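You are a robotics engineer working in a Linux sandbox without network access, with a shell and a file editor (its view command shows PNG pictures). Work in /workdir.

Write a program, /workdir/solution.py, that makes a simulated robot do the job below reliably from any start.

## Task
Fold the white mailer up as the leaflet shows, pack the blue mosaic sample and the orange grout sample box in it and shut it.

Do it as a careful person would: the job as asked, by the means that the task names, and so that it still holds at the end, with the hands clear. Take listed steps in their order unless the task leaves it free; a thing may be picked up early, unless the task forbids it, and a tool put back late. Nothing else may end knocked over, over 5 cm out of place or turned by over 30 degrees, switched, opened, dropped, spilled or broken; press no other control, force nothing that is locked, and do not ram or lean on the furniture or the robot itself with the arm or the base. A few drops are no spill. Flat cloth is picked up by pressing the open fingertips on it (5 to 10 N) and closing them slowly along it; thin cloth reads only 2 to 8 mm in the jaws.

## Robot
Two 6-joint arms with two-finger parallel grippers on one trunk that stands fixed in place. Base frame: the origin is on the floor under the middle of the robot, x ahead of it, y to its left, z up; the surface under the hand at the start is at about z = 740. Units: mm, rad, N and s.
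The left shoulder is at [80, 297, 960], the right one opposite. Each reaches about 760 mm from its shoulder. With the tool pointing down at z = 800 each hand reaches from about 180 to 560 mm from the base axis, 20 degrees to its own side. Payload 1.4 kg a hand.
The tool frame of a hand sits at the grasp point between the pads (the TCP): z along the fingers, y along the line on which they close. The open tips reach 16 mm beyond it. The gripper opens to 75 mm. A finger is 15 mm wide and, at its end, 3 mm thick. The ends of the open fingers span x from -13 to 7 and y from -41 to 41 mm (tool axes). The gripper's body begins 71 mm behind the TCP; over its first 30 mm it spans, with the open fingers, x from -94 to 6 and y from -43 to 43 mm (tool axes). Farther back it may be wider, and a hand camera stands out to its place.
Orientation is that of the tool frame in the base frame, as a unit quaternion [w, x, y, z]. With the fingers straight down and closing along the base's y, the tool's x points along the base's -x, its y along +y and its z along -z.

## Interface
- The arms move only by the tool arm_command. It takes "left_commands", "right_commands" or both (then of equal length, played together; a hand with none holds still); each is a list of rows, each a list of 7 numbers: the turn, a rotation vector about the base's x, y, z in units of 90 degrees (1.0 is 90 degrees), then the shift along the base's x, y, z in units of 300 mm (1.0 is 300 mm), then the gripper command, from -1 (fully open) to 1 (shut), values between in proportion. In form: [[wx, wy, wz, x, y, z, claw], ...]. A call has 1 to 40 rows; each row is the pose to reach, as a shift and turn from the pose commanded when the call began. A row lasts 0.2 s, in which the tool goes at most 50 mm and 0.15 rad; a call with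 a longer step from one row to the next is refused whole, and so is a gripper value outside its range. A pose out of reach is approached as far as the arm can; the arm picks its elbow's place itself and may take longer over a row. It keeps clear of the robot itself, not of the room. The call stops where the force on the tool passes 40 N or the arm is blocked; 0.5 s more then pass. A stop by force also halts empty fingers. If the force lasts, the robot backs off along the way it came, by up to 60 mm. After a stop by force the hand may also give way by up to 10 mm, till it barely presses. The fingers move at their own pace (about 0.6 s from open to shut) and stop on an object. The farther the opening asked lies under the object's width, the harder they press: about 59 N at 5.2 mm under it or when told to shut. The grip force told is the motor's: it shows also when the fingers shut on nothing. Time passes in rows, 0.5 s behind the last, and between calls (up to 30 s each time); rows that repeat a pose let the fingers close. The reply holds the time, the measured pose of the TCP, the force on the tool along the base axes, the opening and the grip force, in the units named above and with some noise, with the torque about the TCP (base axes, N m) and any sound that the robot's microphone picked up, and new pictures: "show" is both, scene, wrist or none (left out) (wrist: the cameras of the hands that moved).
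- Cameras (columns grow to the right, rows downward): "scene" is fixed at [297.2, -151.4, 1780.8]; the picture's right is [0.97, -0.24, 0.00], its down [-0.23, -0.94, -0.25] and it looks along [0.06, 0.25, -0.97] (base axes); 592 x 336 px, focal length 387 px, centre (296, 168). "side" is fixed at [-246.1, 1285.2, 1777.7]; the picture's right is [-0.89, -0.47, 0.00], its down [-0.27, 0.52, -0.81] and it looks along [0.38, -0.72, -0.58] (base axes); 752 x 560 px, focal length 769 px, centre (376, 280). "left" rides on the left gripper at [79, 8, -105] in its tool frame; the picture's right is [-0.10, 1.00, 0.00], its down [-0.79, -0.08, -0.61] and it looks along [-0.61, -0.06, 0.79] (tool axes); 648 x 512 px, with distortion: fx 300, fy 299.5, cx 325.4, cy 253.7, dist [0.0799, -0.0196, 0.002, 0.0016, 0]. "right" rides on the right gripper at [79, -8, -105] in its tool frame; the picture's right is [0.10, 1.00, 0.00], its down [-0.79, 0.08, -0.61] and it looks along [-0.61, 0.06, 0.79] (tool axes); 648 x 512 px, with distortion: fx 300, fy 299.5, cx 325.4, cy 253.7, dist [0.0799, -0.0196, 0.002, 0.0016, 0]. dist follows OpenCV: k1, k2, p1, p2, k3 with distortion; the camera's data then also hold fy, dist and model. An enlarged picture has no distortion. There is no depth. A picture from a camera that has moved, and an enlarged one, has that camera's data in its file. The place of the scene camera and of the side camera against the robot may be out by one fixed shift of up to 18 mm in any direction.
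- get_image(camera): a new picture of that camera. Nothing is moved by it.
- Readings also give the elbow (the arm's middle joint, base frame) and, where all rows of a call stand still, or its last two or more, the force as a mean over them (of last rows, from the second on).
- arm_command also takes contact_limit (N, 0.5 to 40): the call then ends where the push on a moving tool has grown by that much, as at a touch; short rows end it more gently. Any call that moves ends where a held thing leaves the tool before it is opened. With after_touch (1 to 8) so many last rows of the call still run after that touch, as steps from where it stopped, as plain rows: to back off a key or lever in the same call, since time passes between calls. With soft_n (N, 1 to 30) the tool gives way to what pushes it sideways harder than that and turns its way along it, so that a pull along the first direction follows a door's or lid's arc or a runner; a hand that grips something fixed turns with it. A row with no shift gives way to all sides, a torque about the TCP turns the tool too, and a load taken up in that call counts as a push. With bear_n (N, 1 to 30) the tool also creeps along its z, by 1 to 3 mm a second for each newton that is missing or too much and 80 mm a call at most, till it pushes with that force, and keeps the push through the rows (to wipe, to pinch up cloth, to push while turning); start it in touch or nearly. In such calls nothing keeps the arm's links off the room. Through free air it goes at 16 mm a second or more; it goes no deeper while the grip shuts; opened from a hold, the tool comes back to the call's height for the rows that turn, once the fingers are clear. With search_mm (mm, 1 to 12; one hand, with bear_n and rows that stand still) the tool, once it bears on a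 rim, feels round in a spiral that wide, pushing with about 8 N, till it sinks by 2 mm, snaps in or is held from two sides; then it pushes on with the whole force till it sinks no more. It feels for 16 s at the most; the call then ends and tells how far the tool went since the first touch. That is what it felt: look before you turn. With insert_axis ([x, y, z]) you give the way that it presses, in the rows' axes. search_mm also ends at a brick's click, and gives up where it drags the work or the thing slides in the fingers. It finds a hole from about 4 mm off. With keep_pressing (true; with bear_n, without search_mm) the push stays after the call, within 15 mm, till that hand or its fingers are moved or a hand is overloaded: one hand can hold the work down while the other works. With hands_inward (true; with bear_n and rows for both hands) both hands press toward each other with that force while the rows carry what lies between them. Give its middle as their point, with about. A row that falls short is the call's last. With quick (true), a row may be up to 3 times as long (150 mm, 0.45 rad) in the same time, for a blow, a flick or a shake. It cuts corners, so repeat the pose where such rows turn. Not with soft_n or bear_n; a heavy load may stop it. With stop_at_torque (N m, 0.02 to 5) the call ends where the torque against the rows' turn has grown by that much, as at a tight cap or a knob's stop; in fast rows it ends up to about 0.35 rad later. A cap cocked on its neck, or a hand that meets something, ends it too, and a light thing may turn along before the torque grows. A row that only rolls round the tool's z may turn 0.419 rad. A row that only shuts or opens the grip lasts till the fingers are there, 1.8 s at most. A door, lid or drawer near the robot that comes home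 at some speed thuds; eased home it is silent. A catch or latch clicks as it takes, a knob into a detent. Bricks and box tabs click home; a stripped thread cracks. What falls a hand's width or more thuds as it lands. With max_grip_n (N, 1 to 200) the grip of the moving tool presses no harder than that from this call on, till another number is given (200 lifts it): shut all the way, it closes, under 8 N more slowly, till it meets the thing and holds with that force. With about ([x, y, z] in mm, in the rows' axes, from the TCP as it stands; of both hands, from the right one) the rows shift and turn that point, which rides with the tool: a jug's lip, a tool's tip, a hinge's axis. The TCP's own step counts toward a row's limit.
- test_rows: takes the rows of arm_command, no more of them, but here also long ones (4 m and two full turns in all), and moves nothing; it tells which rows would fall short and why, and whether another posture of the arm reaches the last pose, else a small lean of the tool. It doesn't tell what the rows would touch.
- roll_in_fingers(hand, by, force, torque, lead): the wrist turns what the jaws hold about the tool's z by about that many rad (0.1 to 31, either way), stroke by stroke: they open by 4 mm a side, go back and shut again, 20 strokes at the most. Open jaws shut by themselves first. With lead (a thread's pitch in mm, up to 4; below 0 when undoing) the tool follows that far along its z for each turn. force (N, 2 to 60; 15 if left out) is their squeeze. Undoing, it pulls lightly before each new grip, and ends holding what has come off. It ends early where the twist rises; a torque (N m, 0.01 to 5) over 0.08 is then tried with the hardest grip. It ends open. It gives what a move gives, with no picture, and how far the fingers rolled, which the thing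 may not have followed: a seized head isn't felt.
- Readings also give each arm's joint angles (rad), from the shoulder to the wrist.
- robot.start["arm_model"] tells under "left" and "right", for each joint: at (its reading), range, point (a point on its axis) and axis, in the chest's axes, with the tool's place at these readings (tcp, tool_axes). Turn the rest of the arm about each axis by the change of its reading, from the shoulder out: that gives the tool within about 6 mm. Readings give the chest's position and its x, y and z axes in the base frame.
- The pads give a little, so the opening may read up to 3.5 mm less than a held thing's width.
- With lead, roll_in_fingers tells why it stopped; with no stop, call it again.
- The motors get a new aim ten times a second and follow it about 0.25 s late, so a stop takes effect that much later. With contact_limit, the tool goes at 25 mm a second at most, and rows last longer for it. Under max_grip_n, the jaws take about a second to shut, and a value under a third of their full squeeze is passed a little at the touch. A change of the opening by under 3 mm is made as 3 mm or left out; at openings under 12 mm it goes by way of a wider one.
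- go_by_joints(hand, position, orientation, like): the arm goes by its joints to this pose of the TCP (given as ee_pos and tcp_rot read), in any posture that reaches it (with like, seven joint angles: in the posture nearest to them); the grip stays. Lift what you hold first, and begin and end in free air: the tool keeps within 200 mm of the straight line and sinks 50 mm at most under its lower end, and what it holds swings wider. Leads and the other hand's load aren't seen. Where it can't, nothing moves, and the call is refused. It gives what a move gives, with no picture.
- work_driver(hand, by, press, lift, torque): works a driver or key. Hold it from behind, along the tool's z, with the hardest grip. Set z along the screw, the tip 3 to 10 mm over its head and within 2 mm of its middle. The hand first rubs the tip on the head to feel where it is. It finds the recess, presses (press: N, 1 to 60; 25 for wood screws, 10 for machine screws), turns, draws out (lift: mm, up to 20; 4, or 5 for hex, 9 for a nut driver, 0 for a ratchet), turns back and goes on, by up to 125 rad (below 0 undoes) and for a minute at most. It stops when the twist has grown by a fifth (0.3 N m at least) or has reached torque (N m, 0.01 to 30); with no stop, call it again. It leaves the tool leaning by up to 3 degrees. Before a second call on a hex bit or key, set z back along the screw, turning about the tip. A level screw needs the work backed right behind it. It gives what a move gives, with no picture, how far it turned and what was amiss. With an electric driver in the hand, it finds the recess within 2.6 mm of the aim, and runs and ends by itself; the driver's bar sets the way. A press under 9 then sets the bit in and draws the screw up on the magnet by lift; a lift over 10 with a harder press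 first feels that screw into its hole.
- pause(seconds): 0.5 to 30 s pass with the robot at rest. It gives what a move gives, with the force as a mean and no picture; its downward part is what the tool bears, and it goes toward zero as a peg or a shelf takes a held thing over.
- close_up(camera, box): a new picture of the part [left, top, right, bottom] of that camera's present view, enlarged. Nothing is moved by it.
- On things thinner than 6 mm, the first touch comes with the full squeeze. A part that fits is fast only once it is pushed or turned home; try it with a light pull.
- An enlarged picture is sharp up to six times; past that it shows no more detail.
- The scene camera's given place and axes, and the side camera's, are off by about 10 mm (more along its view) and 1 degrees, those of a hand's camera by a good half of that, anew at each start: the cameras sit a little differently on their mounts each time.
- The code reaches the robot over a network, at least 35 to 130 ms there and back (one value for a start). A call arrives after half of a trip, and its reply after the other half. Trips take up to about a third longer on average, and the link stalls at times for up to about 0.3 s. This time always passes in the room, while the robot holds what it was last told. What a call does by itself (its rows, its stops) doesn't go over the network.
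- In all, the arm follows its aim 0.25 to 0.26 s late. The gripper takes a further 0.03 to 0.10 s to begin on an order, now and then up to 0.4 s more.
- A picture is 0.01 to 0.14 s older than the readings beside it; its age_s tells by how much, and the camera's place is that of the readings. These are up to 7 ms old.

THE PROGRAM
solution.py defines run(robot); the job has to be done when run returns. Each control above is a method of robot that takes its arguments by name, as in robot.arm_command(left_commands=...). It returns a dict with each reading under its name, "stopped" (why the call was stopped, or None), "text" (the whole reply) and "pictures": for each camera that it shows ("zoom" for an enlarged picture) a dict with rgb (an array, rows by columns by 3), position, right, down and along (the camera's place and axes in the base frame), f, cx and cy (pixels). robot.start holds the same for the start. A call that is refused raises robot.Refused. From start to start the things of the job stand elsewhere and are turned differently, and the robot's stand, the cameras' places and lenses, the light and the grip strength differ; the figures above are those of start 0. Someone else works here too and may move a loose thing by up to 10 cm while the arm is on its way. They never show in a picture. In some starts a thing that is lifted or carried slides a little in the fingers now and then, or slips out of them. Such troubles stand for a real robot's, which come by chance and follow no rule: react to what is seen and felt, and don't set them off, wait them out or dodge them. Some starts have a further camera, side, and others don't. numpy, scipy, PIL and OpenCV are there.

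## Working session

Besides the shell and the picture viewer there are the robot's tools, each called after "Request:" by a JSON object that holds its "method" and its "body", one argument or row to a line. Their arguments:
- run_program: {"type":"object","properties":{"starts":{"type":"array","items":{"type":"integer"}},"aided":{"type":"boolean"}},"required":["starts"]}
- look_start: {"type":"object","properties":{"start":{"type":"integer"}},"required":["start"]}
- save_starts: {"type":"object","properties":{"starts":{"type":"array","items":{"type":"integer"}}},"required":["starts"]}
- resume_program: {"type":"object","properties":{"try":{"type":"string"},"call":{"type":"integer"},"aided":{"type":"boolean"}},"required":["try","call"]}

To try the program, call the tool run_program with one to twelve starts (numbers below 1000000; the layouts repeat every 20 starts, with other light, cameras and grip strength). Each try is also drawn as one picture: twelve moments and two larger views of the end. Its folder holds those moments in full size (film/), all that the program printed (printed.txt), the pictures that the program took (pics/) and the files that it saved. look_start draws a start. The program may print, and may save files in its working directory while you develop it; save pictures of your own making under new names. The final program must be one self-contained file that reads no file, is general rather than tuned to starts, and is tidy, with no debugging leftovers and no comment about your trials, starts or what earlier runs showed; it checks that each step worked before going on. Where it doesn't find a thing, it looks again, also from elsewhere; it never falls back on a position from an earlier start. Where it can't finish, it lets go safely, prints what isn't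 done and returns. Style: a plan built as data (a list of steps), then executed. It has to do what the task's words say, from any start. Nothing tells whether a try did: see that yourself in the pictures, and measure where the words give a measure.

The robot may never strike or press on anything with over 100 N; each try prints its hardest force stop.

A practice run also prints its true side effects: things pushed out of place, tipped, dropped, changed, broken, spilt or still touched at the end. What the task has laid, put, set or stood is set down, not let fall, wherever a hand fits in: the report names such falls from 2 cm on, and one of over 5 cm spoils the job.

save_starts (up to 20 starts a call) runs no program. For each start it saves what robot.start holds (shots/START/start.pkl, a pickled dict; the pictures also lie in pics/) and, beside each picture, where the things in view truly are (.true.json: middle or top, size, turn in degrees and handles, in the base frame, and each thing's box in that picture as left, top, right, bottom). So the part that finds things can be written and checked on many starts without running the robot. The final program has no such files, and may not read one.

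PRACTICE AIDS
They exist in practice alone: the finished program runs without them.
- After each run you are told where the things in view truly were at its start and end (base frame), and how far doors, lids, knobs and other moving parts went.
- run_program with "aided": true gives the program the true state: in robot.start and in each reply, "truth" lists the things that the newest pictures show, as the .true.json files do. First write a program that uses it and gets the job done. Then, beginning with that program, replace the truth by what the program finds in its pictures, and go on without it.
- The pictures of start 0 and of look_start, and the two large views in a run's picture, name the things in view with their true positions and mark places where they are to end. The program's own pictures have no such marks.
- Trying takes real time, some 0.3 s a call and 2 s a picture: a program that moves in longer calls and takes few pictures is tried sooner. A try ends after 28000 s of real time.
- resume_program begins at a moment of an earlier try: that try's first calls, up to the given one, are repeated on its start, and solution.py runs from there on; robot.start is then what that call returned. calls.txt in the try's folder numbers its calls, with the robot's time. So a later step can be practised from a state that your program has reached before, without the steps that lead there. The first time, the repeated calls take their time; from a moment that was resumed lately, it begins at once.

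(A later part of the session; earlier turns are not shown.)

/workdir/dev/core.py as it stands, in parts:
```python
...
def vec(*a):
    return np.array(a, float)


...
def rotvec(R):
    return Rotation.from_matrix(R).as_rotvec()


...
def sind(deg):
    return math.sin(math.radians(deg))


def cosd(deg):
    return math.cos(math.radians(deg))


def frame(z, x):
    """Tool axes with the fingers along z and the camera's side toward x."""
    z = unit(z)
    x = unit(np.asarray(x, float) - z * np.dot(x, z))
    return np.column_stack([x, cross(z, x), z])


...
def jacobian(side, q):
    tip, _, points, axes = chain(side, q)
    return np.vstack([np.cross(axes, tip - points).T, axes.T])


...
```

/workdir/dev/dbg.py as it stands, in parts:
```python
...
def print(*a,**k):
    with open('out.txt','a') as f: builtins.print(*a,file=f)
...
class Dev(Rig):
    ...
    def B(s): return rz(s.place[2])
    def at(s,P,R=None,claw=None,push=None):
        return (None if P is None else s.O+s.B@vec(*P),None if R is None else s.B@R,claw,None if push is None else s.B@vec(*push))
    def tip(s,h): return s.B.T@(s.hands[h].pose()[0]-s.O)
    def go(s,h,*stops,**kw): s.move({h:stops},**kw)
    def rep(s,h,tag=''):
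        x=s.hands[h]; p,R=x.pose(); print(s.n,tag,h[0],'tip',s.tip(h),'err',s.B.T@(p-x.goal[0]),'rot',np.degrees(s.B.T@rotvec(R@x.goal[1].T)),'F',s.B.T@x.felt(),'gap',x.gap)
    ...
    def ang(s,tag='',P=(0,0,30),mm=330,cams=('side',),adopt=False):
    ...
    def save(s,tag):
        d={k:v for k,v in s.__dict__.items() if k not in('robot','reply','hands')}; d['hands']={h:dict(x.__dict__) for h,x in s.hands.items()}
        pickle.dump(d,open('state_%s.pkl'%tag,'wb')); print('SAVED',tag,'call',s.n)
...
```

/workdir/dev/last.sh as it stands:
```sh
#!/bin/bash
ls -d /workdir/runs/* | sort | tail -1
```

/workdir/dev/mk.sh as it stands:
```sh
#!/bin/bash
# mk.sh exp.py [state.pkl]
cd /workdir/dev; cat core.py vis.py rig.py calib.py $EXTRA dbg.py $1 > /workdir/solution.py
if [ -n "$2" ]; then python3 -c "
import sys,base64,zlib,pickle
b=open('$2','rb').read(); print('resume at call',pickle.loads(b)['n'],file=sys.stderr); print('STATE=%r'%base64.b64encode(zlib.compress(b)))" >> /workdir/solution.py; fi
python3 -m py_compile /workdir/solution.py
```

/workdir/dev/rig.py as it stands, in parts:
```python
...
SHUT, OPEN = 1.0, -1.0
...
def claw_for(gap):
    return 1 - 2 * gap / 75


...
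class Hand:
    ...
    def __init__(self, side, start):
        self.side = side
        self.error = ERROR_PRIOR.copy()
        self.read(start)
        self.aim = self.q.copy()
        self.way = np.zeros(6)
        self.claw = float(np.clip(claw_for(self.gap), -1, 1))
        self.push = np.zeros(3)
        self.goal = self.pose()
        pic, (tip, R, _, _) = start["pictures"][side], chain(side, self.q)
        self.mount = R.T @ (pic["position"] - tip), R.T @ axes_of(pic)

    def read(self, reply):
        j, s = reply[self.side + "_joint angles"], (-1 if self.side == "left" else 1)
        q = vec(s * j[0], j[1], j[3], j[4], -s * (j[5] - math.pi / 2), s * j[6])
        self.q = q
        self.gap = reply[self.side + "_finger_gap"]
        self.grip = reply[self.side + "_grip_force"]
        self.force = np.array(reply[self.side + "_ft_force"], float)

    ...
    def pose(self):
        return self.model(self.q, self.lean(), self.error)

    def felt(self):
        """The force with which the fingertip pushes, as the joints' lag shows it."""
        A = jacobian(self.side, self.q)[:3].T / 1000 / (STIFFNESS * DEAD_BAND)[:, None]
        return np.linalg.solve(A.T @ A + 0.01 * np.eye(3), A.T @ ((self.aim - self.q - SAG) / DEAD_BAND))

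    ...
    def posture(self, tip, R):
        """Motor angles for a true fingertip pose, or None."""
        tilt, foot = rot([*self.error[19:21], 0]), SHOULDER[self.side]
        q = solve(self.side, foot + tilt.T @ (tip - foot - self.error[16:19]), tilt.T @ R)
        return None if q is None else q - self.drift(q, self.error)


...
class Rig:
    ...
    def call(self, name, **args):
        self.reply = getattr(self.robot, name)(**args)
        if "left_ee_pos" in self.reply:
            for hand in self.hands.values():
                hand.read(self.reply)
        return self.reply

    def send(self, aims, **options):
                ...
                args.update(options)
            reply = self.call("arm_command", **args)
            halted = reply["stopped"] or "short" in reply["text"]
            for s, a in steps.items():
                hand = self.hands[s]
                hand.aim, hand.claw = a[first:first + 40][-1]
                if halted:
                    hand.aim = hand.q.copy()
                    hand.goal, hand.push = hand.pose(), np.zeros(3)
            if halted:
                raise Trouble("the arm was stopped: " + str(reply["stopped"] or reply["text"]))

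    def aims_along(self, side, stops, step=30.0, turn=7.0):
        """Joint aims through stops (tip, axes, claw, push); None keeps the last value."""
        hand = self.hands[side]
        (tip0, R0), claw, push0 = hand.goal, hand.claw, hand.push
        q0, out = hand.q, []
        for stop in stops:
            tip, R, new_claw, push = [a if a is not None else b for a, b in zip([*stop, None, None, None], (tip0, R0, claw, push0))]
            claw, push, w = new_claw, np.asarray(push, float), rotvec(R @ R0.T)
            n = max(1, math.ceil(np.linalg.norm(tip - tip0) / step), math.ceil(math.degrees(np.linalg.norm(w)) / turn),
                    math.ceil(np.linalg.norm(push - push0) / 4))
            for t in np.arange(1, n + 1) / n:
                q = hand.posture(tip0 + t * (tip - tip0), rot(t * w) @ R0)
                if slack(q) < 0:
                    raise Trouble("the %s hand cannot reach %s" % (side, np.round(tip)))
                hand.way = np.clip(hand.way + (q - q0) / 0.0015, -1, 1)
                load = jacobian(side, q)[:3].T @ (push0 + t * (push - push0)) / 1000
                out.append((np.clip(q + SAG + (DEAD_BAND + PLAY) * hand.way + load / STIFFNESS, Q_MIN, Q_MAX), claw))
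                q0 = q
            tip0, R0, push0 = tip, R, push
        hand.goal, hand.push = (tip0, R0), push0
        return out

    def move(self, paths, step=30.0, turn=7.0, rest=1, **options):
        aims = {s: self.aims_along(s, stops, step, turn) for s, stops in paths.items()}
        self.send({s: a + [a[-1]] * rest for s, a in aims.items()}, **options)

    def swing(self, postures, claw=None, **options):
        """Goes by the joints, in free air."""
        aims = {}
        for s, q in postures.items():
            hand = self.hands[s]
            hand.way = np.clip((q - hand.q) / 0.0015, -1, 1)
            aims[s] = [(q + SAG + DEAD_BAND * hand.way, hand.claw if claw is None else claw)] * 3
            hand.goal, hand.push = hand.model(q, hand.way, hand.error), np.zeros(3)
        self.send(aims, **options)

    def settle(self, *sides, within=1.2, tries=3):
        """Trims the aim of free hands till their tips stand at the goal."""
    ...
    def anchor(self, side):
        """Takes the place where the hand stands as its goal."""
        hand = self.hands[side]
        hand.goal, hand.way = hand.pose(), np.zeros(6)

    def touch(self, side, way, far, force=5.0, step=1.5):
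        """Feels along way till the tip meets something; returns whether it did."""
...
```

View /tmp/m.png

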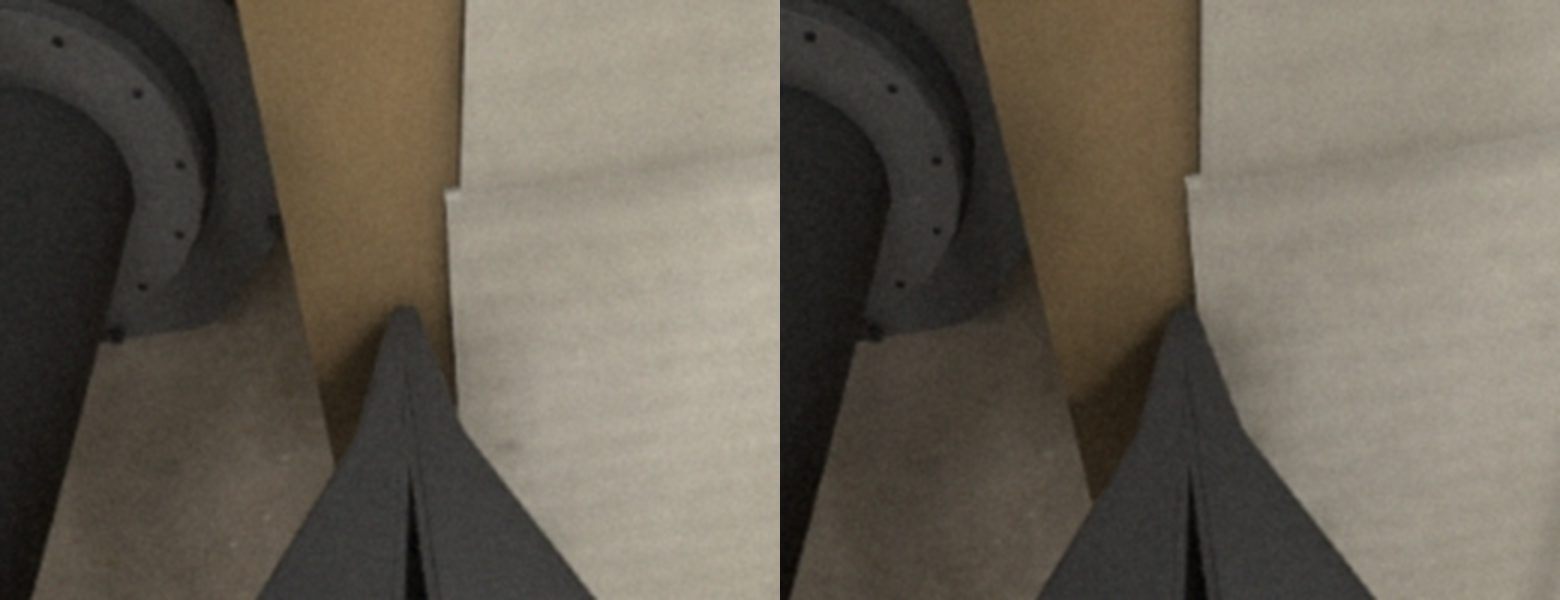

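```bash
cd /workdir/dev; cat > e5.py <<'EOF'
DN=vec(0,0,-1)
def exp(g):
    RR=frame([-0.2,0.6,-1],[-0.3,-1,0])
    a=25; GAP=30; Y=70
    RL=frame([sind(a),0,-cosd(a)],[0,1,0])
    off=RL[:,1]*np.sign(RL[0,1])*GAP/2   # from the outer pad to the middle
    g.swing({'left':g.hands['left'].posture(*g.at(vec(-140,Y,100)+off,RL)[:2]),'right':g.hands['right'].posture(*g.at([20,-90,100],RR)[:2])},SHUT)
    g.move({'left':[g.at(vec(-132,Y,10)+off,RL,claw_for(GAP))],'right':[g.at([20,-85,12],RR)]})
    g.settle('left','right')
    g.go('right',g.at([20,-85,3],RR,push=[0,0,-14]),step=3); g.rep('right')
    print(g.touch('left',DN,20,4)); g.rep('left'); g.call('get_image',camera='left'); print('off',off)
    g.ang(); g.save('a'); z=g.tip('left')[2]-off[2]
    for F in ([2.5,0,-4],[3,0,-2],[4,0,-1],[5,0,0]):
        g.go('left',g.at(None,push=F),step=4,rest=2); g.rep('left',str(F))
    g.call('get_image',camera='left'); x0=g.tip('left')[0]-off[0]; print('x0',x0,z)
    if x0>-122: return
    for a in [2,4,6,9,12,18,24,30]:
        r=-64-x0
        g.go('left',g.at(vec(-64-r*cosd(a),Y,z+r*sind(a))+off,push=[4*cosd(a),0,-4*sind(a)]),step=2); g.rep('left','arc%d'%a)
        if a in (4,12,30): g.ang(); g.call('get_image',camera='left')
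    g.save('b')
EOF
./mk.sh e5.py ../runs/007_start3/state_cal.pkl
```

```text
resume at call 20
```

Request:
{"method": "resume_program", "body": {
  "try": "007_start3",
  "call": 20,
  "aided": true
}}

```text
start 3: the program ran to its end; ended at 86 s after 18 calls; force stops 0; side effects: sample mailer is still touched; picture: runs/011_start3/film.png
truly, at the start (base frame, mm): white mailer middle [397.0, 145.0, 741.0], turned -91.0 degrees; blue mosaic sample middle [439.0, -185.0, 760.0], turned -83.0 degrees; white mailer inside top [401.0, 145.0, 743.0], turned -91.0 degrees; orange grout sample box middle [528.0, -176.0, 761.0], turned -88.0 degrees; white mailer front wall middle [302.0, 147.0, 741.0], turned to 0.0 degrees (shut 90.0, open 0.0); white mailer left front ear middle [305.0, 275.0, 741.0], turned to -0.0 degrees (shut 90.0, open 0.0); white mailer left outer wall middle [400.0, 280.0, 741.0], turned to 0.0 degrees (shut 90.0, open 0.0); white mailer left wall top middle [400.0, 314.0, 741.0], turned to 0.0 degrees (shut 90.0, open 0.0); white mailer back wall middle [493.0, 143.0, 741.0], turned to -0.0 degrees (shut 90.0, open 0.0); white mailer left back ear middle [494.0, 271.0, 741.0], turned to 0.0 degrees (shut 90.0, open 0.0); white mailer right front ear middle [300.0, 18.0, 741.0], turned to -0.0 degrees (shut 90.0, open 0.0); white mailer left inner wall middle [401.0, 349.0, 741.0], turned to 0.0 degrees (shut 90.0, open 0.0); white mailer right outer wall middle [394.0, 10.0, 741.0], turned to 0.0 degrees (shut 90.0, open 0.0); blue work shorts middle [514.0, -368.0, 772.0], its own corners (two of the hem, then the upper outer ends) [[554.0, -320.0, 741.0], [444.0, -340.0, 741.0], [427.0, -317.0, 766.0],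 [557.0, -277.0, 745.0]], the middle of its top edge [429.0, -360.0, 785.0], 20% lying open; white mailer right wall top middle [393.0, -25.0, 741.0], turned to 0.0 degrees (shut 90.0, open 0.0); white mailer right back ear middle [489.0, 14.0, 741.0], turned to 0.0 degrees (shut 90.0, open 0.0)
truly, at the end (base frame, mm): white mailer middle [397.0, 145.0, 741.0], turned -91.0 degrees; blue mosaic sample middle [439.0, -185.0, 760.0], turned -83.0 degrees; white mailer inside top [401.0, 145.0, 743.0], turned -91.0 degrees; orange grout sample box middle [528.0, -176.0, 761.0], turned -88.0 degrees; white mailer right outer wall middle [394.0, 10.0, 741.0], turned to 0.0 degrees (shut 90.0, open 0.0); white mailer front wall middle [302.0, 147.0, 742.0], turned to -0.0 degrees (shut 90.0, open 0.0); white mailer left front ear middle [306.0, 275.0, 742.0], turned to -0.0 degrees (shut 90.0, open 0.0); white mailer right wall top middle [393.0, -25.0, 742.0], turned to -0.0 degrees (shut 90.0, open 0.0); white mailer right back ear middle [488.0, 14.0, 741.0], turned to 0.0 degrees (shut 90.0, open 0.0); white mailer right inner wall middle [393.0, -59.0, 742.0], turned to -0.0 degrees (shut 90.0, open 0.0); white mailer back wall middle [493.0, 143.0, 741.0], turned to 0.0 degrees (shut 90.0, open 0.0); white mailer right front ear middle [300.0, 18.0, 741.0], turned to 0.0 degrees (shut 90.0, open 0.0); white mailer left outer wall middle [400.0, 280.0, 742.0], turned to 0.0 degrees (shut 90.0, open 0.0); white mailer left wall top middle [401.0, 315.0, 742.0], turned to -0.0 degrees (shut 90.0, open 0.0); white mailer right lid wing middle [585.0, 25.0, 742.0], turned to 0.0 degrees (shut 90.0, open 0.0); white mailer left inner wall middle [402.0, 349.0, 742.0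], turned to -0.0 degrees (shut 90.0, open 0.0)
truly, parts that move: white mailer front wall turns from 90 (shut) to 0 (open) degrees: 0 at the start, 0 to 0 on the way, -0 at the end; white mailer left front ear turns from 90 (shut) to 0 (open) degrees: -0 at the start, -0 to -0 on the way, -0 at the end; white mailer left outer wall turns from 90 (shut) to 0 (open) degrees: 0 at the start, 0 to 0 on the way, 0 at the end; white mailer left wall top turns from 90 (shut) to 0 (open) degrees: 0 at the start, 0 to 0 on the way, -0 at the end; white mailer back wall turns from 90 (shut) to 0 (open) degrees: -0 at the start, -0 to -0 on the way, 0 at the end; white mailer left back ear turns from 90 (shut) to 0 (open) degrees: 0 at the start, 0 to 0 on the way, 0 at the end; white mailer right front ear turns from 90 (shut) to 0 (open) degrees: -0 at the start, -0 to -0 on the way, 0 at the end; white mailer left inner wall turns from 90 (shut) to 0 (open) degrees: 0 at the start, 0 to 0 on the way, -0 at the end
```

```bash
cd /workdir; cat $(dev/last.sh)/out.txt; ls $(dev/last.sh)/pics/*.png
```

```text
26  r tip [ 20.6 -89.9   4.2] err [ 0.6 -4.9  1.2] rot [-1.  -0.5 -0.1] F [  0.1   0.8 -13.5] gap 0.0
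True
31  l tip [-119.1   70.4    9.2] err [0. 0. 0.] rot [0. 0. 0.] F [ 2.7  0.9 -5.7] gap 30.1
off [13.6 -0.   6.3]
33  box (array([0., 0., 0.]), 741.0, 0) 
SAVED a call 33
34 [2.5, 0, -4] l tip [-118.8   70.4    9.7] err [ 0.3 -0.   0.4] rot [ 0.1 -0.1  0. ] F [ 0.4 -0.6  0.1] gap 30.1
35 [3, 0, -2] l tip [-113.7   66.1   10.6] err [ 5.4 -4.3  1.4] rot [-0.9 -1.4 -0.1] F [ 2.6  0.9 -3.8] gap 30.1
36 [4, 0, -1] l tip [-107.7   62.5   15.3] err [11.4 -7.9  6.1] rot [-2.  -2.9  0.1] F [-0.3  0.   1.6] gap 30.1
37 [5, 0, 0] l tip [-99.4  59.4  18.3] err [ 19.7 -11.    9. ] rot [-2.3 -5.   0.4] F [-0.4  0.2  0.7] gap 30.1
x0 -112.94914735399594 2.8983604121020097
/workdir/runs/011_start3/pics/031_zoom.png
/workdir/runs/011_start3/pics/045_left.png
/workdir/runs/011_start3/pics/046_zoom.png
/workdir/runs/011_start3/pics/052_left.png
```

```bash
cd /workdir; python3 -c "
from PIL import Image
a=[Image.open('runs/011_start3/pics/%s_left.png'%n).crop((200,130,460,330)).resize((780,600),Image.LANCZOS) for n in ('045','052')]
m=Image.new('RGB',(1560,600)); m.paste(a[0],(0,0)); m.paste(a[1],(780,0)); m.save('/tmp/m.png')"
```

```text
(no output)
```

View /tmp/m.png

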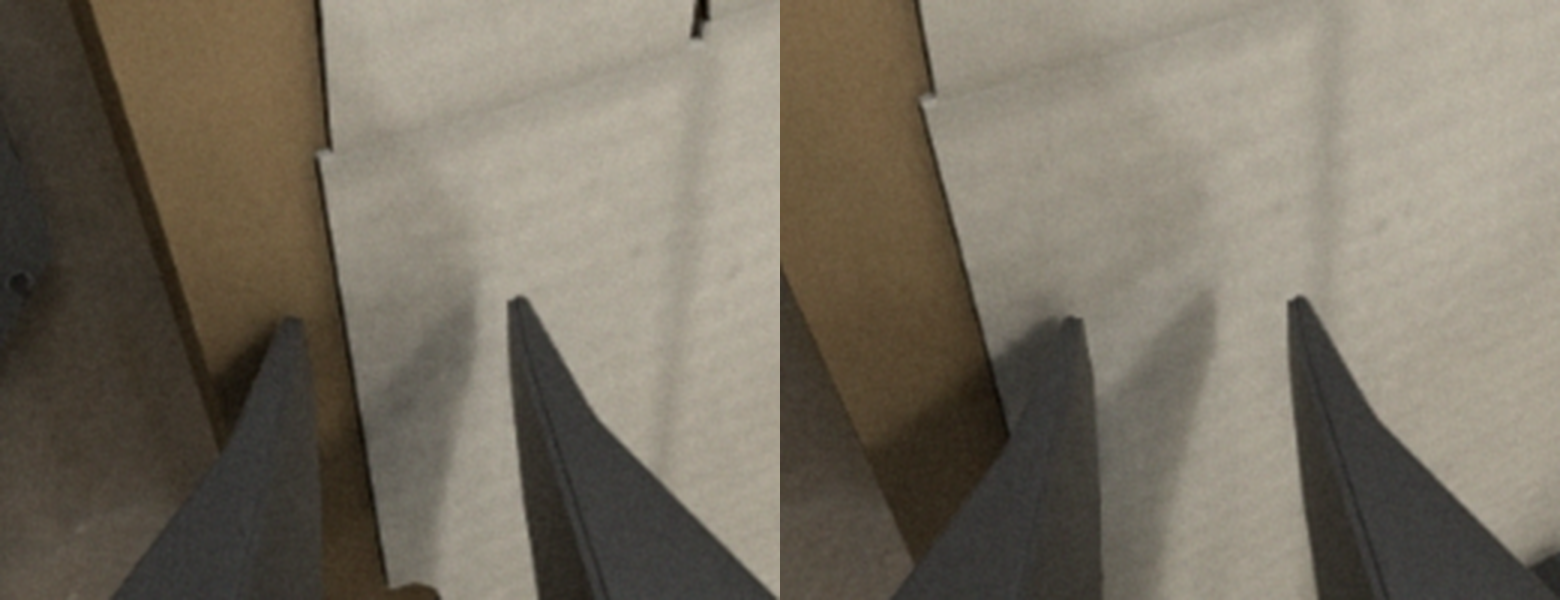

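```bash
cd /workdir/dev
cat > e6.py <<'EOF'
DN=vec(0,0,-1)
def exp(g):
    Y=50; x=g.hands['left']
    def RL(a): return frame([sind(a),0,-cosd(a)],[0,1,0])
    def mid(P,a,gap): return vec(*P)-vec(cosd(a),0,sind(a))*gap/2   # P inner tip
    g.swing({'left':x.posture(*g.at([-93,Y,80],RL(2.3))[:2])},OPEN)
    g.move({'left':[g.at(mid([-55.5,Y,12],2.3,75),RL(2.3))]})
    g.settle('left')
    print(g.touch('left',DN,20,4)); g.rep('left')
    g.go('left',g.at(None,push=[0,0,-9]),rest=2); g.rep('left'); g.call('get_image',camera='left')
    g.save('a')
    g.go('left',g.at(None,claw=SHUT),rest=8,max_grip_n=4); g.rep('left'); print(x.grip); g.call('get_image',camera='left'); g.ang()
    P=g.tip('left')+vec(cosd(2.3),0,sind(2.3))*x.gap/2
    for a in [-2,-6,-10,-15,-20,-25,-30,-40]:
        g.go('left',g.at(mid(P,a,x.gap),RL(a)),turn=2); g.rep('left','a%d'%a); print(x.grip)
        if a in (-6,-15,-30,-40): g.ang(); g.call('get_image',camera='left')
    g.save('b')
    g.go('left',g.at(None,claw=OPEN),rest=3); g.ang()
    g.go('left',g.at(g.tip('left')+[40,0,50])); g.ang()
EOF
./mk.sh e6.py ../runs/007_start3/state_cal.pkl
```

```text
resume at call 20
```

Request:
{"method": "resume_program", "body": {
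  "try": "007_start3",
  "call": 20,
  "aided": true
}}

```text
start 3: the program ran to its end; ended at 99 s after 35 calls; force stops 0; side effects: sample mailer front is still touched; picture: runs/012_start3/film.png
truly, at the start (base frame, mm): white mailer middle [397.0, 145.0, 741.0], turned -91.0 degrees; blue mosaic sample middle [439.0, -185.0, 760.0], turned -83.0 degrees; white mailer inside top [401.0, 145.0, 743.0], turned -91.0 degrees; orange grout sample box middle [528.0, -176.0, 761.0], turned -88.0 degrees; white mailer front wall middle [302.0, 147.0, 741.0], turned to 0.0 degrees (shut 90.0, open 0.0); white mailer left front ear middle [305.0, 275.0, 741.0], turned to -0.0 degrees (shut 90.0, open 0.0); white mailer left outer wall middle [400.0, 280.0, 741.0], turned to 0.0 degrees (shut 90.0, open 0.0); white mailer left wall top middle [400.0, 314.0, 741.0], turned to 0.0 degrees (shut 90.0, open 0.0); white mailer back wall middle [493.0, 143.0, 741.0], turned to -0.0 degrees (shut 90.0, open 0.0); white mailer left back ear middle [494.0, 271.0, 741.0], turned to 0.0 degrees (shut 90.0, open 0.0); white mailer right front ear middle [300.0, 18.0, 741.0], turned to -0.0 degrees (shut 90.0, open 0.0); white mailer left inner wall middle [401.0, 349.0, 741.0], turned to 0.0 degrees (shut 90.0, open 0.0); white mailer right outer wall middle [394.0, 10.0, 741.0], turned to 0.0 degrees (shut 90.0, open 0.0); blue work shorts middle [514.0, -368.0, 772.0], its own corners (two of the hem, then the upper outer ends) [[554.0, -320.0, 741.0], [444.0, -340.0, 741.0], [427.0, -317.0, 766.0], [557.0, -277.0, 745.0]], the middle of its top edge [429.0, -360.0, 785.0], 20% lying open; white mailer right wall top middle [393.0, -25.0, 741.0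], turned to 0.0 degrees (shut 90.0, open 0.0); white mailer right back ear middle [489.0, 14.0, 741.0], turned to 0.0 degrees (shut 90.0, open 0.0)
truly, at the end (base frame, mm): white mailer middle [398.0, 144.0, 742.0], turned -91.0 degrees; blue mosaic sample middle [439.0, -185.0, 760.0], turned -83.0 degrees; white mailer inside top [402.0, 144.0, 743.0], turned -91.0 degrees; orange grout sample box middle [528.0, -176.0, 761.0], turned -88.0 degrees; white mailer front wall middle [303.0, 146.0, 741.0], turned to 0.0 degrees (shut 90.0, open 0.0); white mailer left front ear middle [306.0, 274.0, 742.0], turned to 0.0 degrees (shut 90.0, open 0.0); white mailer left outer wall middle [401.0, 279.0, 742.0], turned to 0.0 degrees (shut 90.0, open 0.0); white mailer left wall top middle [401.0, 314.0, 742.0], turned to 0.0 degrees (shut 90.0, open 0.0); white mailer left inner wall middle [402.0, 348.0, 742.0], turned to 0.0 degrees (shut 90.0, open 0.0); white mailer right front ear middle [302.0, 17.0, 742.0], turned to 0.0 degrees (shut 90.0, open 0.0); white mailer back wall middle [494.0, 142.0, 742.0], turned to -0.0 degrees (shut 90.0, open 0.0); white mailer left back ear middle [495.0, 271.0, 742.0], turned to 0.0 degrees (shut 90.0, open 0.0); white mailer right outer wall middle [396.0, 9.0, 742.0], turned to 0.1 degrees (shut 90.0, open 0.0); white mailer right wall top middle [395.0, -26.0, 742.0], turned to 0.0 degrees (shut 90.0, open 0.0); white mailer right back ear middle [490.0, 14.0, 742.0], turned to 0.0 degrees (shut 90.0, open 0.0); white mailer right inner wall middle [394.0, -60.0, 742.0], turned to -0.0 degrees (shut 90.0, open 0.0)
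truly, parts that move: white mailer front wall turns from 90 (shut) to 0 (open) degrees: 0 at the start, 0 to 4 on the way, 0 at the end; white mailer left front ear turns from 90 (shut) to 0 (open) degrees: -0 at the start, -0 to -0 on the way, 0 at the end; white mailer left outer wall turns from 90 (shut) to 0 (open) degrees: 0 at the start, 0 to 0 on the way, 0 at the end; white mailer left wall top turns from 90 (shut) to 0 (open) degrees: 0 at the start, 0 to 0 on the way, 0 at the end; white mailer back wall turns from 90 (shut) to 0 (open) degrees: -0 at the start, -0 to -0 on the way, -0 at the end; white mailer left back ear turns from 90 (shut) to 0 (open) degrees: 0 at the start, 0 to 0 on the way, 0 at the end; white mailer right front ear turns from 90 (shut) to 0 (open) degrees: -0 at the start, -0 to -0 on the way, 0 at the end; white mailer left inner wall turns from 90 (shut) to 0 (open) degrees: 0 at the start, 0 to 0 on the way, 0 at the end
```

```bash
cd /workdir; cat $(dev/last.sh)/out.txt; ls $(dev/last.sh)/pics/*.png
```

```text
True
32  l tip [-94.1  51.4   2.9] err [0. 0. 0.] rot [0. 0. 0.] F [ 1.   0.3 -6.6] gap 74.9
33  l tip [-95.4  50.4   2.5] err [-1.3 -1.  -0.4] rot [-0.1  0.1  0.3] F [-0.   0.1 -6.6] gap 74.9
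SAVED a call 34
35  l tip [-95.1  49.6   4. ] err [-0.9 -1.7  1.1] rot [-0.5  0.2  0.2] F [ 0.4  0.6 -6.5] gap 55.5
3.8
37  box (array([ 3., -1.,  0.]), 742.0, 0) 
38 a-2 l tip [-96.2  50.9   4.7] err [-1.1  1.2 -1.4] rot [ 0.  -0.1  0.3] F [-0.6 -0.1 -8.2] gap 55.5
3.3
39 a-6 l tip [-91.5  49.5   5.9] err [ 3.4 -0.1 -2.1] rot [-0.2 -0.5  0.1] F [-0.7 -0.2 -7.7] gap 42.2
0.0
40  box (array([ 1., -1.,  0.]), 742.0, 0) 
42 a-10 l tip [-82.   47.3   5.2] err [ 6.1 -2.4 -3.6] rot [-0.5 -1.3 -0.2] F [-1.  -0.  -7.3] gap 11.8
0.3
43 a-15 l tip [-77.9  46.8   3.5] err [-4.9 -2.9 -3.1] rot [-0.7  0.9  0.1] F [ 0.2  0.5 -7.4] gap 0.0
0.0
44  box (array([-2., -2.,  0.]), 742.0, 0) 
46 a-20 l tip [-77.5  46.7   3.6] err [-10.2  -3.   -1.5] rot [-0.9  2.1  0.7] F [ 1.1  0.6 -7.3] gap 0.0
0.0
47 a-25 l tip [-77.5  47.    3.5] err [-10.2  -2.6  -1.6] rot [-0.5  2.   0.8] F [ 1.2  0.4 -7.1] gap 0.0
0.1
48 a-30 l tip [-77.1  47.7   2.8] err [-9.8 -1.9 -2.3] rot [-0.4  2.2  0.9] F [ 1.5  0.2 -6.9] gap 0.0
0.0
49  box (array([-2., -2.,  0.]), 742.0, 0) 
51 a-40 l tip [-76.7  47.3   2.6] err [-9.3 -2.3 -2.5] rot [-0.4  1.7  1. ] F [ 2.4 -0.  -5.9] gap 0.0
0.0
52  box (array([-2., -2.,  0.]), 742.0, 0) 
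SAVED b call 53
55  box (array([ 1., -1.,  0.]), 742.0, 0) 
n.py", line 560, in run
    try: exp(g)
         ~~~^^^
  File "solution.py", line 582, in exp
    g.go('left',g.at(g.tip('left')+[40,0,50])); g.ang()
    ~~~~^^^^^^^^^^^^^^^^^^^^^^^^^^^^^^^^^^^^^^
  File "solution.py", line 507, in go
    def go(s,h,*stops,**kw): s.move({h:stops},**kw)
                             ~~~~~~^^^^^^^^^^^^^^^^
  File "solution.py", line 313, in move
    aims = {s: self.aims_along(s, stops, step, turn) for s, stops in paths.items()}
               ~~~~~~~~~~~~~~~^^^^^^^^^^^^^^^^^^^^^^
  File "solution.py", line 303, in aims_along
    raise Trouble("the %s hand cannot reach %s" % (side, np.round(tip)))
<run_path>.Trouble: the left hand cannot reach [343. 198. 820.]

/workdir/runs/012_start3/pics/031_zoom.png
/workdir/runs/012_start3/pics/047_left.png
/workdir/runs/012_start3/pics/050_left.png
/workdir/runs/012_start3/pics/051_zoom.png
/workdir/runs/012_start3/pics/054_zoom.png
/workdir/runs/012_start3/pics/055_left.png
/workdir/runs/012_start3/pics/059_zoom.png
/workdir/runs/012_start3/pics/060_left.png
/workdir/runs/012_start3/pics/065_zoom.png
/workdir/runs/012_start3/pics/066_left.png
/workdir/runs/012_start3/pics/068_zoom.png
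/workdir/runs/012_start3/pics/069_left.png
/workdir/runs/012_start3/pics/071_zoom.png
```

```bash
cd /workdir; python3 -c "
from PIL import Image
a=[Image.open('runs/012_start3/pics/%s_left.png'%n).crop((200,130,460,330)).resize((520,400),Image.LANCZOS) for n in ('047','050','055')]
m=Image.new('RGB',(1560,400))
for i,x in enumerate(a): m.paste(x,(520*i,0))
m.save('/tmp/m.png')"
```

```text
(no output)
```

View /tmp/m.png

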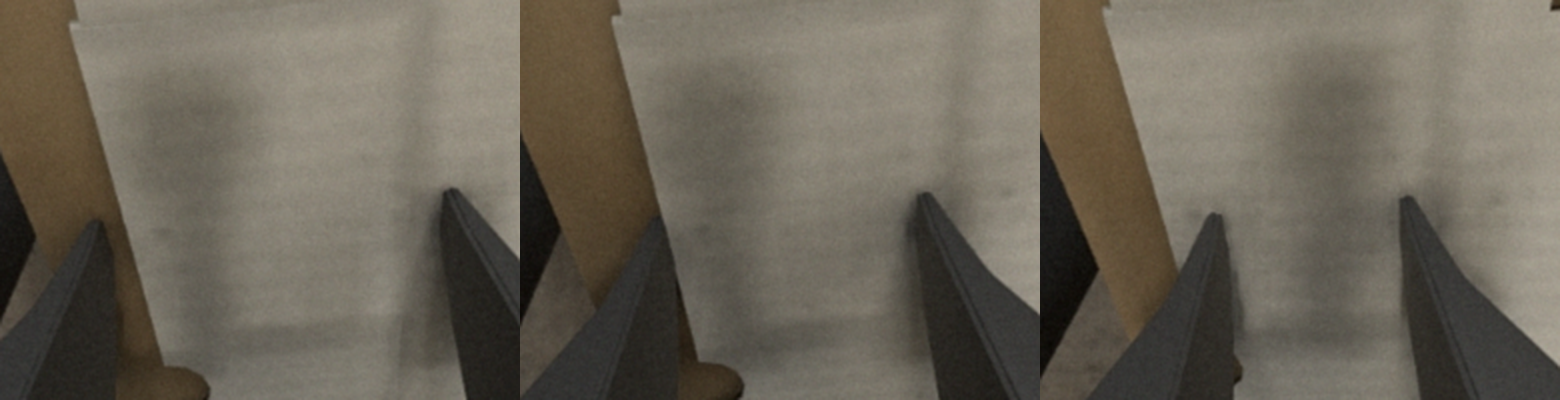

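```bash
cd /workdir/dev; python3 - <<'EOF'
s=open('rig.py').read()
s=s.replace("self.push = np.zeros(3)","self.push = np.zeros(6)").replace("hand.pose(), np.zeros(3)","hand.pose(), np.zeros(6)").replace("hand.error), np.zeros(3)","hand.error), np.zeros(6)")
s=s.replace("claw, push, w = new_claw, np.asarray(push, float), rotvec(R @ R0.T)","claw, push, w = new_claw, np.r_[push, 0, 0, 0][:6], rotvec(R @ R0.T)")
s=s.replace("math.ceil(np.linalg.norm(push - push0) / 4))","math.ceil(np.linalg.norm((push - push0)[:3]) / 4))")
s=s.replace("load = jacobian(side, q)[:3].T @ (push0 + t * (push - push0)) / 1000","load = jacobian(side, q).T @ (push0 + t * (push - push0)) / 1000")
s=s.replace("hand.goal, hand.claw, hand.push\n","hand.goal, hand.claw, np.r_[hand.push, 0, 0, 0][:6]\n")
open('rig.py','w').write(s)
s=open('dbg.py').read()
s=s.replace("None if push is None else s.B@vec(*push))","None if push is None else (np.reshape(push,(-1,3))@s.B.T).ravel())")
open('dbg.py','w').write(s)
EOF
cat > e6.py <<'EOF'
DN=vec(0,0,-1)
def exp(g):
    Y=50; x=g.hands['left']
    def RL(a): return frame([sind(a),0,-cosd(a)],[0,1,0])
    def mid(P,a,gap): return vec(*P)-vec(cosd(a),0,sind(a))*gap/2   # P inner tip
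    def W(ni,no,a=0,gap=75): return [0,0,-ni-no,0,(ni-no)*gap/2*cosd(a),0]
    g.swing({'left':x.posture(*g.at([-93,Y,80],RL(2.3))[:2])},OPEN)
    g.move({'left':[g.at(mid([-53.5,Y,12],2.6,75),RL(2.6))]})
    g.settle('left')
    print(g.touch('left',DN,20,4)); g.rep('left')
    g.go('left',g.at(None,push=W(14,3)),rest=2); g.rep('left'); g.call('get_image',camera='left')
    g.save('a')
    g.go('left',g.at(None,claw=claw_for(60)),rest=6,max_grip_n=7); g.rep('left'); print(x.grip); g.call('get_image',camera='left'); g.ang()
    P=g.tip('left')+vec(cosd(2.3),0,sind(2.3))*x.gap/2; gap=x.gap
    for aa in ([0,-3,-6,-10,-15],[-20,-25,-30]):
        g.go('left',*[g.at(mid(P,a,gap),RL(a),push=W(17,-1.5,a,gap)) for a in aa],turn=4); g.rep('left','a%d'%aa[-1]); print(x.grip)
        g.ang(); g.call('get_image',camera='left')
    g.save('b')
    g.go('left',g.at(None,claw=OPEN),rest=3); g.ang()
EOF
./mk.sh e6.py ../runs/007_start3/state_cal.pkl
```

```text
resume at call 20
```

Request:
{"method": "resume_program", "body": {
  "try": "007_start3",
  "call": 20,
  "aided": true
}}

```text
start 3: the program ran to its end; ended at 90 s after 24 calls; force stops 0; side effects: sample mailer is still touched; picture: runs/013_start3/film.png
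truly, at the start (base frame, mm): white mailer middle [397.0, 145.0, 741.0], turned -91.0 degrees; blue mosaic sample middle [439.0, -185.0, 760.0], turned -83.0 degrees; white mailer inside top [401.0, 145.0, 743.0], turned -91.0 degrees; orange grout sample box middle [528.0, -176.0, 761.0], turned -88.0 degrees; white mailer front wall middle [302.0, 147.0, 741.0], turned to 0.0 degrees (shut 90.0, open 0.0); white mailer left front ear middle [305.0, 275.0, 741.0], turned to -0.0 degrees (shut 90.0, open 0.0); white mailer left outer wall middle [400.0, 280.0, 741.0], turned to 0.0 degrees (shut 90.0, open 0.0); white mailer left wall top middle [400.0, 314.0, 741.0], turned to 0.0 degrees (shut 90.0, open 0.0); white mailer back wall middle [493.0, 143.0, 741.0], turned to -0.0 degrees (shut 90.0, open 0.0); white mailer left back ear middle [494.0, 271.0, 741.0], turned to 0.0 degrees (shut 90.0, open 0.0); white mailer right front ear middle [300.0, 18.0, 741.0], turned to -0.0 degrees (shut 90.0, open 0.0); white mailer left inner wall middle [401.0, 349.0, 741.0], turned to 0.0 degrees (shut 90.0, open 0.0); white mailer right outer wall middle [394.0, 10.0, 741.0], turned to 0.0 degrees (shut 90.0, open 0.0); blue work shorts middle [514.0, -368.0, 772.0], its own corners (two of the hem, then the upper outer ends) [[554.0, -320.0, 741.0], [444.0, -340.0, 741.0], [427.0, -317.0, 766.0], [557.0, -277.0, 745.0]], the middle of its top edge [429.0, -360.0, 785.0], 20% lying open; white mailer right wall top middle [393.0, -25.0, 741.0], turned to 0.0 degrees (shut 90.0, open 0.0); white mailer right back ear middle [489.0, 14.0, 741.0], turned to 0.0 degrees (shut 90.0, open 0.0)
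truly, at the end (base frame, mm): white mailer middle [397.0, 144.0, 742.0], turned -91.0 degrees; blue mosaic sample middle [439.0, -185.0, 760.0], turned -83.0 degrees; white mailer inside top [401.0, 144.0, 743.0], turned -91.0 degrees; orange grout sample box middle [528.0, -176.0, 761.0], turned -88.0 degrees; white mailer front wall middle [302.0, 146.0, 742.0], turned to 0.0 degrees (shut 90.0, open 0.0); white mailer left front ear middle [306.0, 275.0, 742.0], turned to 0.0 degrees (shut 90.0, open 0.0); white mailer left outer wall middle [400.0, 279.0, 742.0], turned to 0.0 degrees (shut 90.0, open 0.0); white mailer left wall top middle [401.0, 314.0, 742.0], turned to -0.0 degrees (shut 90.0, open 0.0); white mailer left inner wall middle [401.0, 349.0, 742.0], turned to -0.0 degrees (shut 90.0, open 0.0); white mailer right front ear middle [300.0, 18.0, 742.0], turned to 0.0 degrees (shut 90.0, open 0.0); white mailer back wall middle [493.0, 142.0, 742.0], turned to -0.0 degrees (shut 90.0, open 0.0); white mailer left back ear middle [494.0, 271.0, 742.0], turned to 0.0 degrees (shut 90.0, open 0.0); white mailer right outer wall middle [394.0, 9.0, 742.0], turned to 0.0 degrees (shut 90.0, open 0.0); white mailer right wall top middle [394.0, -25.0, 742.0], turned to -0.0 degrees (shut 90.0, open 0.0); white mailer right back ear middle [489.0, 14.0, 742.0], turned to 0.0 degrees (shut 90.0, open 0.0); white mailer right inner wall middle [393.0, -60.0, 742.0], turned to -0.0 degrees (shut 90.0, open 0.0)
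truly, parts that move: white mailer front wall turns from 90 (shut) to 0 (open) degrees: 0 at the start, 0 to 0 on the way, 0 at the end; white mailer left front ear turns from 90 (shut) to 0 (open) degrees: -0 at the start, -0 to -0 on the way, 0 at the end; white mailer left outer wall turns from 90 (shut) to 0 (open) degrees: 0 at the start, 0 to 0 on the way, 0 at the end; white mailer left wall top turns from 90 (shut) to 0 (open) degrees: 0 at the start, 0 to 0 on the way, -0 at the end; white mailer back wall turns from 90 (shut) to 0 (open) degrees: -0 at the start, -0 to -0 on the way, -0 at the end; white mailer left back ear turns from 90 (shut) to 0 (open) degrees: 0 at the start, 0 to 0 on the way, 0 at the end; white mailer right front ear turns from 90 (shut) to 0 (open) degrees: -0 at the start, -0 to -0 on the way, 0 at the end; white mailer left inner wall turns from 90 (shut) to 0 (open) degrees: 0 at the start, 0 to 0 on the way, -0 at the end
```

```bash
cd /workdir; cat $(dev/last.sh)/out.txt; ls $(dev/last.sh)/pics/*left.png
```

```text
True
31  l tip [-89.7  49.    3.3] err [0. 0. 0.] rot [0. 0. 0.] F [ 1.   1.  -7.8] gap 75.0
32  l tip [-91.9  48.4   2.4] err [-2.2 -0.6 -1. ] rot [-0.3  0.6 -0. ] F [ -1.8  -0.4 -13. ] gap 74.6
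SAVED a call 33
34  l tip [-92.9  48.1   2.3] err [-3.3 -1.  -1. ] rot [-0.6  0.7  0. ] F [ -1.1  -0.2 -12.9] gap 67.0
5.1
36  box (array([1., 0., 0.]), 742.0, 0) 
37 a-15 l tip [-88.6  48.   11.1] err [ 3.2 -0.1 -1.2] rot [-0.3 -0.5 -0.1] F [ -2.8  -0.4 -14.4] gap 60.2
0.0
38  box (array([ 0., -1.,  0.]), 742.0, 0) 
40 a-30 l tip [-83.9  48.7  17.6] err [ 4.6  0.6 -2.8] rot [-0.3 -0.9 -0. ] F [ -2.3  -0.5 -13.9] gap 59.8
0.0
41  box (array([ 0., -1.,  0.]), 742.0, 0) 
SAVED b call 42
44  box (array([ 0., -1.,  0.]), 742.0, 0) 
/workdir/runs/013_start3/pics/046_left.png
/workdir/runs/013_start3/pics/049_left.png
/workdir/runs/013_start3/pics/053_left.png
/workdir/runs/013_start3/pics/056_left.png
```

```bash
cd /workdir; python3 -c "
from PIL import Image
a=[Image.open('runs/013_start3/pics/%s_left.png'%n).crop((210,195,310,275)).resize((520,416),Image.LANCZOS).point(lambda v:255*(v/255)**0.6) for n in ('046','049','053')]
m=Image.new('RGB',(1560,416))
for i,x in enumerate(a): m.paste(x,(520*i,0))
m.save('/tmp/m.png')"
```

```text
(no output)
```

View /tmp/m.png

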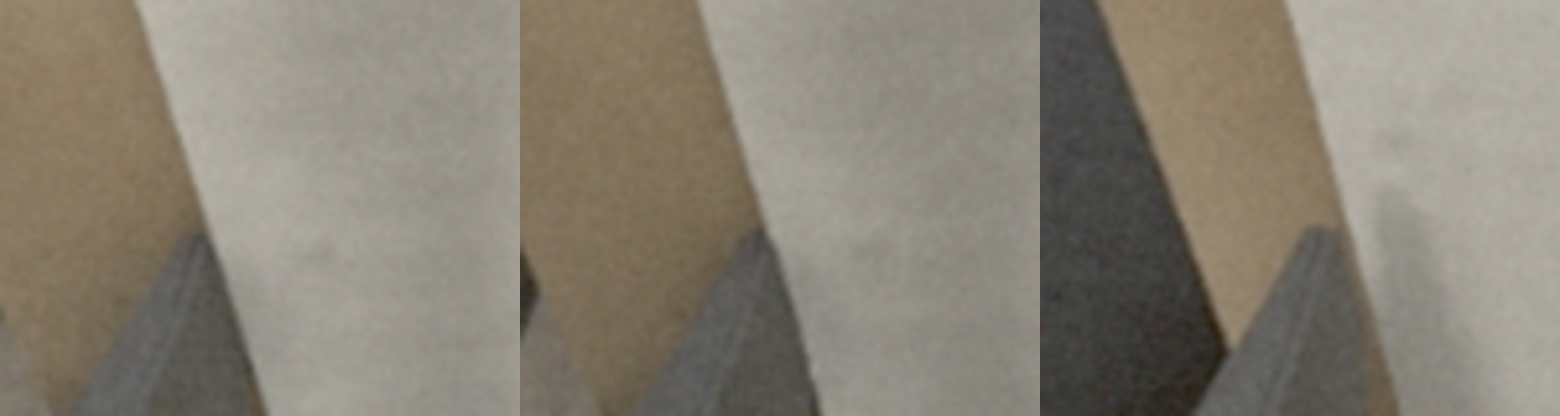

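```bash
cd /workdir/dev; cat > e7.py <<'EOF'
DN=vec(0,0,-1)
def exp(g):
    Y=50; x=g.hands['left']
    def RL(a): return frame([sind(a),0,-cosd(a)],[0,1,0])
    def mid(P,a,gap): return vec(*P)-vec(cosd(a),0,sind(a))*gap/2   # P inner tip
    def W(ni,no,a=0,gap=75): return [0,0,-ni-no,0,(ni-no)*gap/2*cosd(a),0]
    def rep(t):
        y=g.B.T@x.pose()[1][:,1]; y*=np.sign(y[0]); print(g.n,t,'outer',g.tip('left')-y*x.gap/2,'inner',g.tip('left')+y*x.gap/2,'tilt %.1f'%np.degrees(y[2]),'gap',x.gap,'grip',x.grip,'F',g.B.T@x.felt())
    rep('0')
    g.go('left',g.at(None,claw=claw_for(50)),rest=4,max_grip_n=7); rep('close')
    for no in (1.5,0,-1.5,-3):
        g.go('left',g.at(None,push=W(17-no,no)),rest=3); rep('no%g'%no)
    g.ang(); g.call('get_image',camera='left')
    P=g.tip('left')+vec(cosd(1),0,sind(1))*x.gap/2; gap=x.gap
    for aa in ([0],[-3],[-6],[-10],[-15],[-20,-25,-30]):
        g.go('left',*[g.at(mid(P,a,gap),RL(a),push=W(18,-1.5,a,gap)) for a in aa],turn=2); rep('a%d'%aa[-1])
        g.ang()
        if x.grip<1: break
    g.call('get_image',camera='left')
    g.save('b')
    g.go('left',g.at(None,claw=OPEN),rest=3); g.ang()
EOF
./mk.sh e7.py ../runs/013_start3/state_a.pkl
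```

```text
resume at call 33
```

Request:
{"method": "resume_program", "body": {
  "try": "013_start3",
  "call": 33,
  "aided": true
}}

```text
start 3: the program ran to its end; ended at 97 s after 18 calls; force stops 0; side effects: sample mailer is still touched; picture: runs/014_start3/film.png
truly, at the start (base frame, mm): white mailer middle [397.0, 145.0, 741.0], turned -91.0 degrees; blue mosaic sample middle [439.0, -185.0, 760.0], turned -83.0 degrees; white mailer inside top [401.0, 145.0, 743.0], turned -91.0 degrees; orange grout sample box middle [528.0, -176.0, 761.0], turned -88.0 degrees; white mailer front wall middle [302.0, 147.0, 741.0], turned to 0.0 degrees (shut 90.0, open 0.0); white mailer left front ear middle [305.0, 275.0, 741.0], turned to -0.0 degrees (shut 90.0, open 0.0); white mailer left outer wall middle [400.0, 280.0, 741.0], turned to 0.0 degrees (shut 90.0, open 0.0); white mailer left wall top middle [400.0, 314.0, 741.0], turned to 0.0 degrees (shut 90.0, open 0.0); white mailer back wall middle [493.0, 143.0, 741.0], turned to -0.0 degrees (shut 90.0, open 0.0); white mailer left back ear middle [494.0, 271.0, 741.0], turned to 0.0 degrees (shut 90.0, open 0.0); white mailer right front ear middle [300.0, 18.0, 741.0], turned to -0.0 degrees (shut 90.0, open 0.0); white mailer left inner wall middle [401.0, 349.0, 741.0], turned to 0.0 degrees (shut 90.0, open 0.0); white mailer right outer wall middle [394.0, 10.0, 741.0], turned to 0.0 degrees (shut 90.0, open 0.0); blue work shorts middle [514.0, -368.0, 772.0], its own corners (two of the hem, then the upper outer ends) [[554.0, -320.0, 741.0], [444.0, -340.0, 741.0], [427.0, -317.0, 766.0], [557.0, -277.0, 745.0]], the middle of its top edge [429.0, -360.0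, 785.0], 20% lying open; white mailer right wall top middle [393.0, -25.0, 741.0], turned to 0.0 degrees (shut 90.0, open 0.0); white mailer right back ear middle [489.0, 14.0, 741.0], turned to 0.0 degrees (shut 90.0, open 0.0)
truly, at the end (base frame, mm): white mailer middle [397.0, 144.0, 742.0], turned -91.0 degrees; blue mosaic sample middle [439.0, -185.0, 760.0], turned -83.0 degrees; white mailer inside top [401.0, 144.0, 743.0], turned -91.0 degrees; orange grout sample box middle [528.0, -176.0, 761.0], turned -88.0 degrees; white mailer front wall middle [302.0, 146.0, 742.0], turned to 0.0 degrees (shut 90.0, open 0.0); white mailer left front ear middle [306.0, 275.0, 742.0], turned to 0.0 degrees (shut 90.0, open 0.0); white mailer left outer wall middle [400.0, 279.0, 742.0], turned to 0.2 degrees (shut 90.0, open 0.0); white mailer left wall top middle [401.0, 314.0, 742.0], turned to -0.0 degrees (shut 90.0, open 0.0); white mailer right front ear middle [301.0, 17.0, 742.0], turned to 0.0 degrees (shut 90.0, open 0.0); white mailer left inner wall middle [402.0, 348.0, 742.0], turned to -0.0 degrees (shut 90.0, open 0.0); white mailer back wall middle [493.0, 142.0, 742.0], turned to -0.0 degrees (shut 90.0, open 0.0); white mailer left back ear middle [494.0, 271.0, 742.0], turned to 0.0 degrees (shut 90.0, open 0.0); white mailer right outer wall middle [395.0, 9.0, 742.0], turned to 0.3 degrees (shut 90.0, open 0.0); white mailer right wall top middle [394.0, -26.0, 742.0], turned to -0.0 degrees (shut 90.0, open 0.0); white mailer right back ear middle [489.0, 14.0, 742.0], turned to 0.0 degrees (shut 90.0, open 0.0); white mailer right inner wall middle [393.0, -60.0, 742.0], turned to -0.0 degrees (shut 90.0, open 0.0)
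truly, parts that move: white mailer front wall turns from 90 (shut) to 0 (open) degrees: 0 at the start, 0 to 8.3 on the way, 0 at the end; white mailer left front ear turns from 90 (shut) to 0 (open) degrees: -0 at the start, -0 to -0 on the way, 0 at the end; white mailer left outer wall turns from 90 (shut) to 0 (open) degrees: 0 at the start, 0 to 0.2 on the way, 0.2 at the end; white mailer left wall top turns from 90 (shut) to 0 (open) degrees: 0 at the start, 0 to 0 on the way, -0 at the end; white mailer back wall turns from 90 (shut) to 0 (open) degrees: -0 at the start, -0 to -0 on the way, -0 at the end; white mailer left back ear turns from 90 (shut) to 0 (open) degrees: 0 at the start, 0 to 0 on the way, 0 at the end; white mailer right front ear turns from 90 (shut) to 0 (open) degrees: -0 at the start, -0 to -0 on the way, 0 at the end; white mailer left inner wall turns from 90 (shut) to 0 (open) degrees: 0 at the start, 0 to 0 on the way, -0 at the end
```

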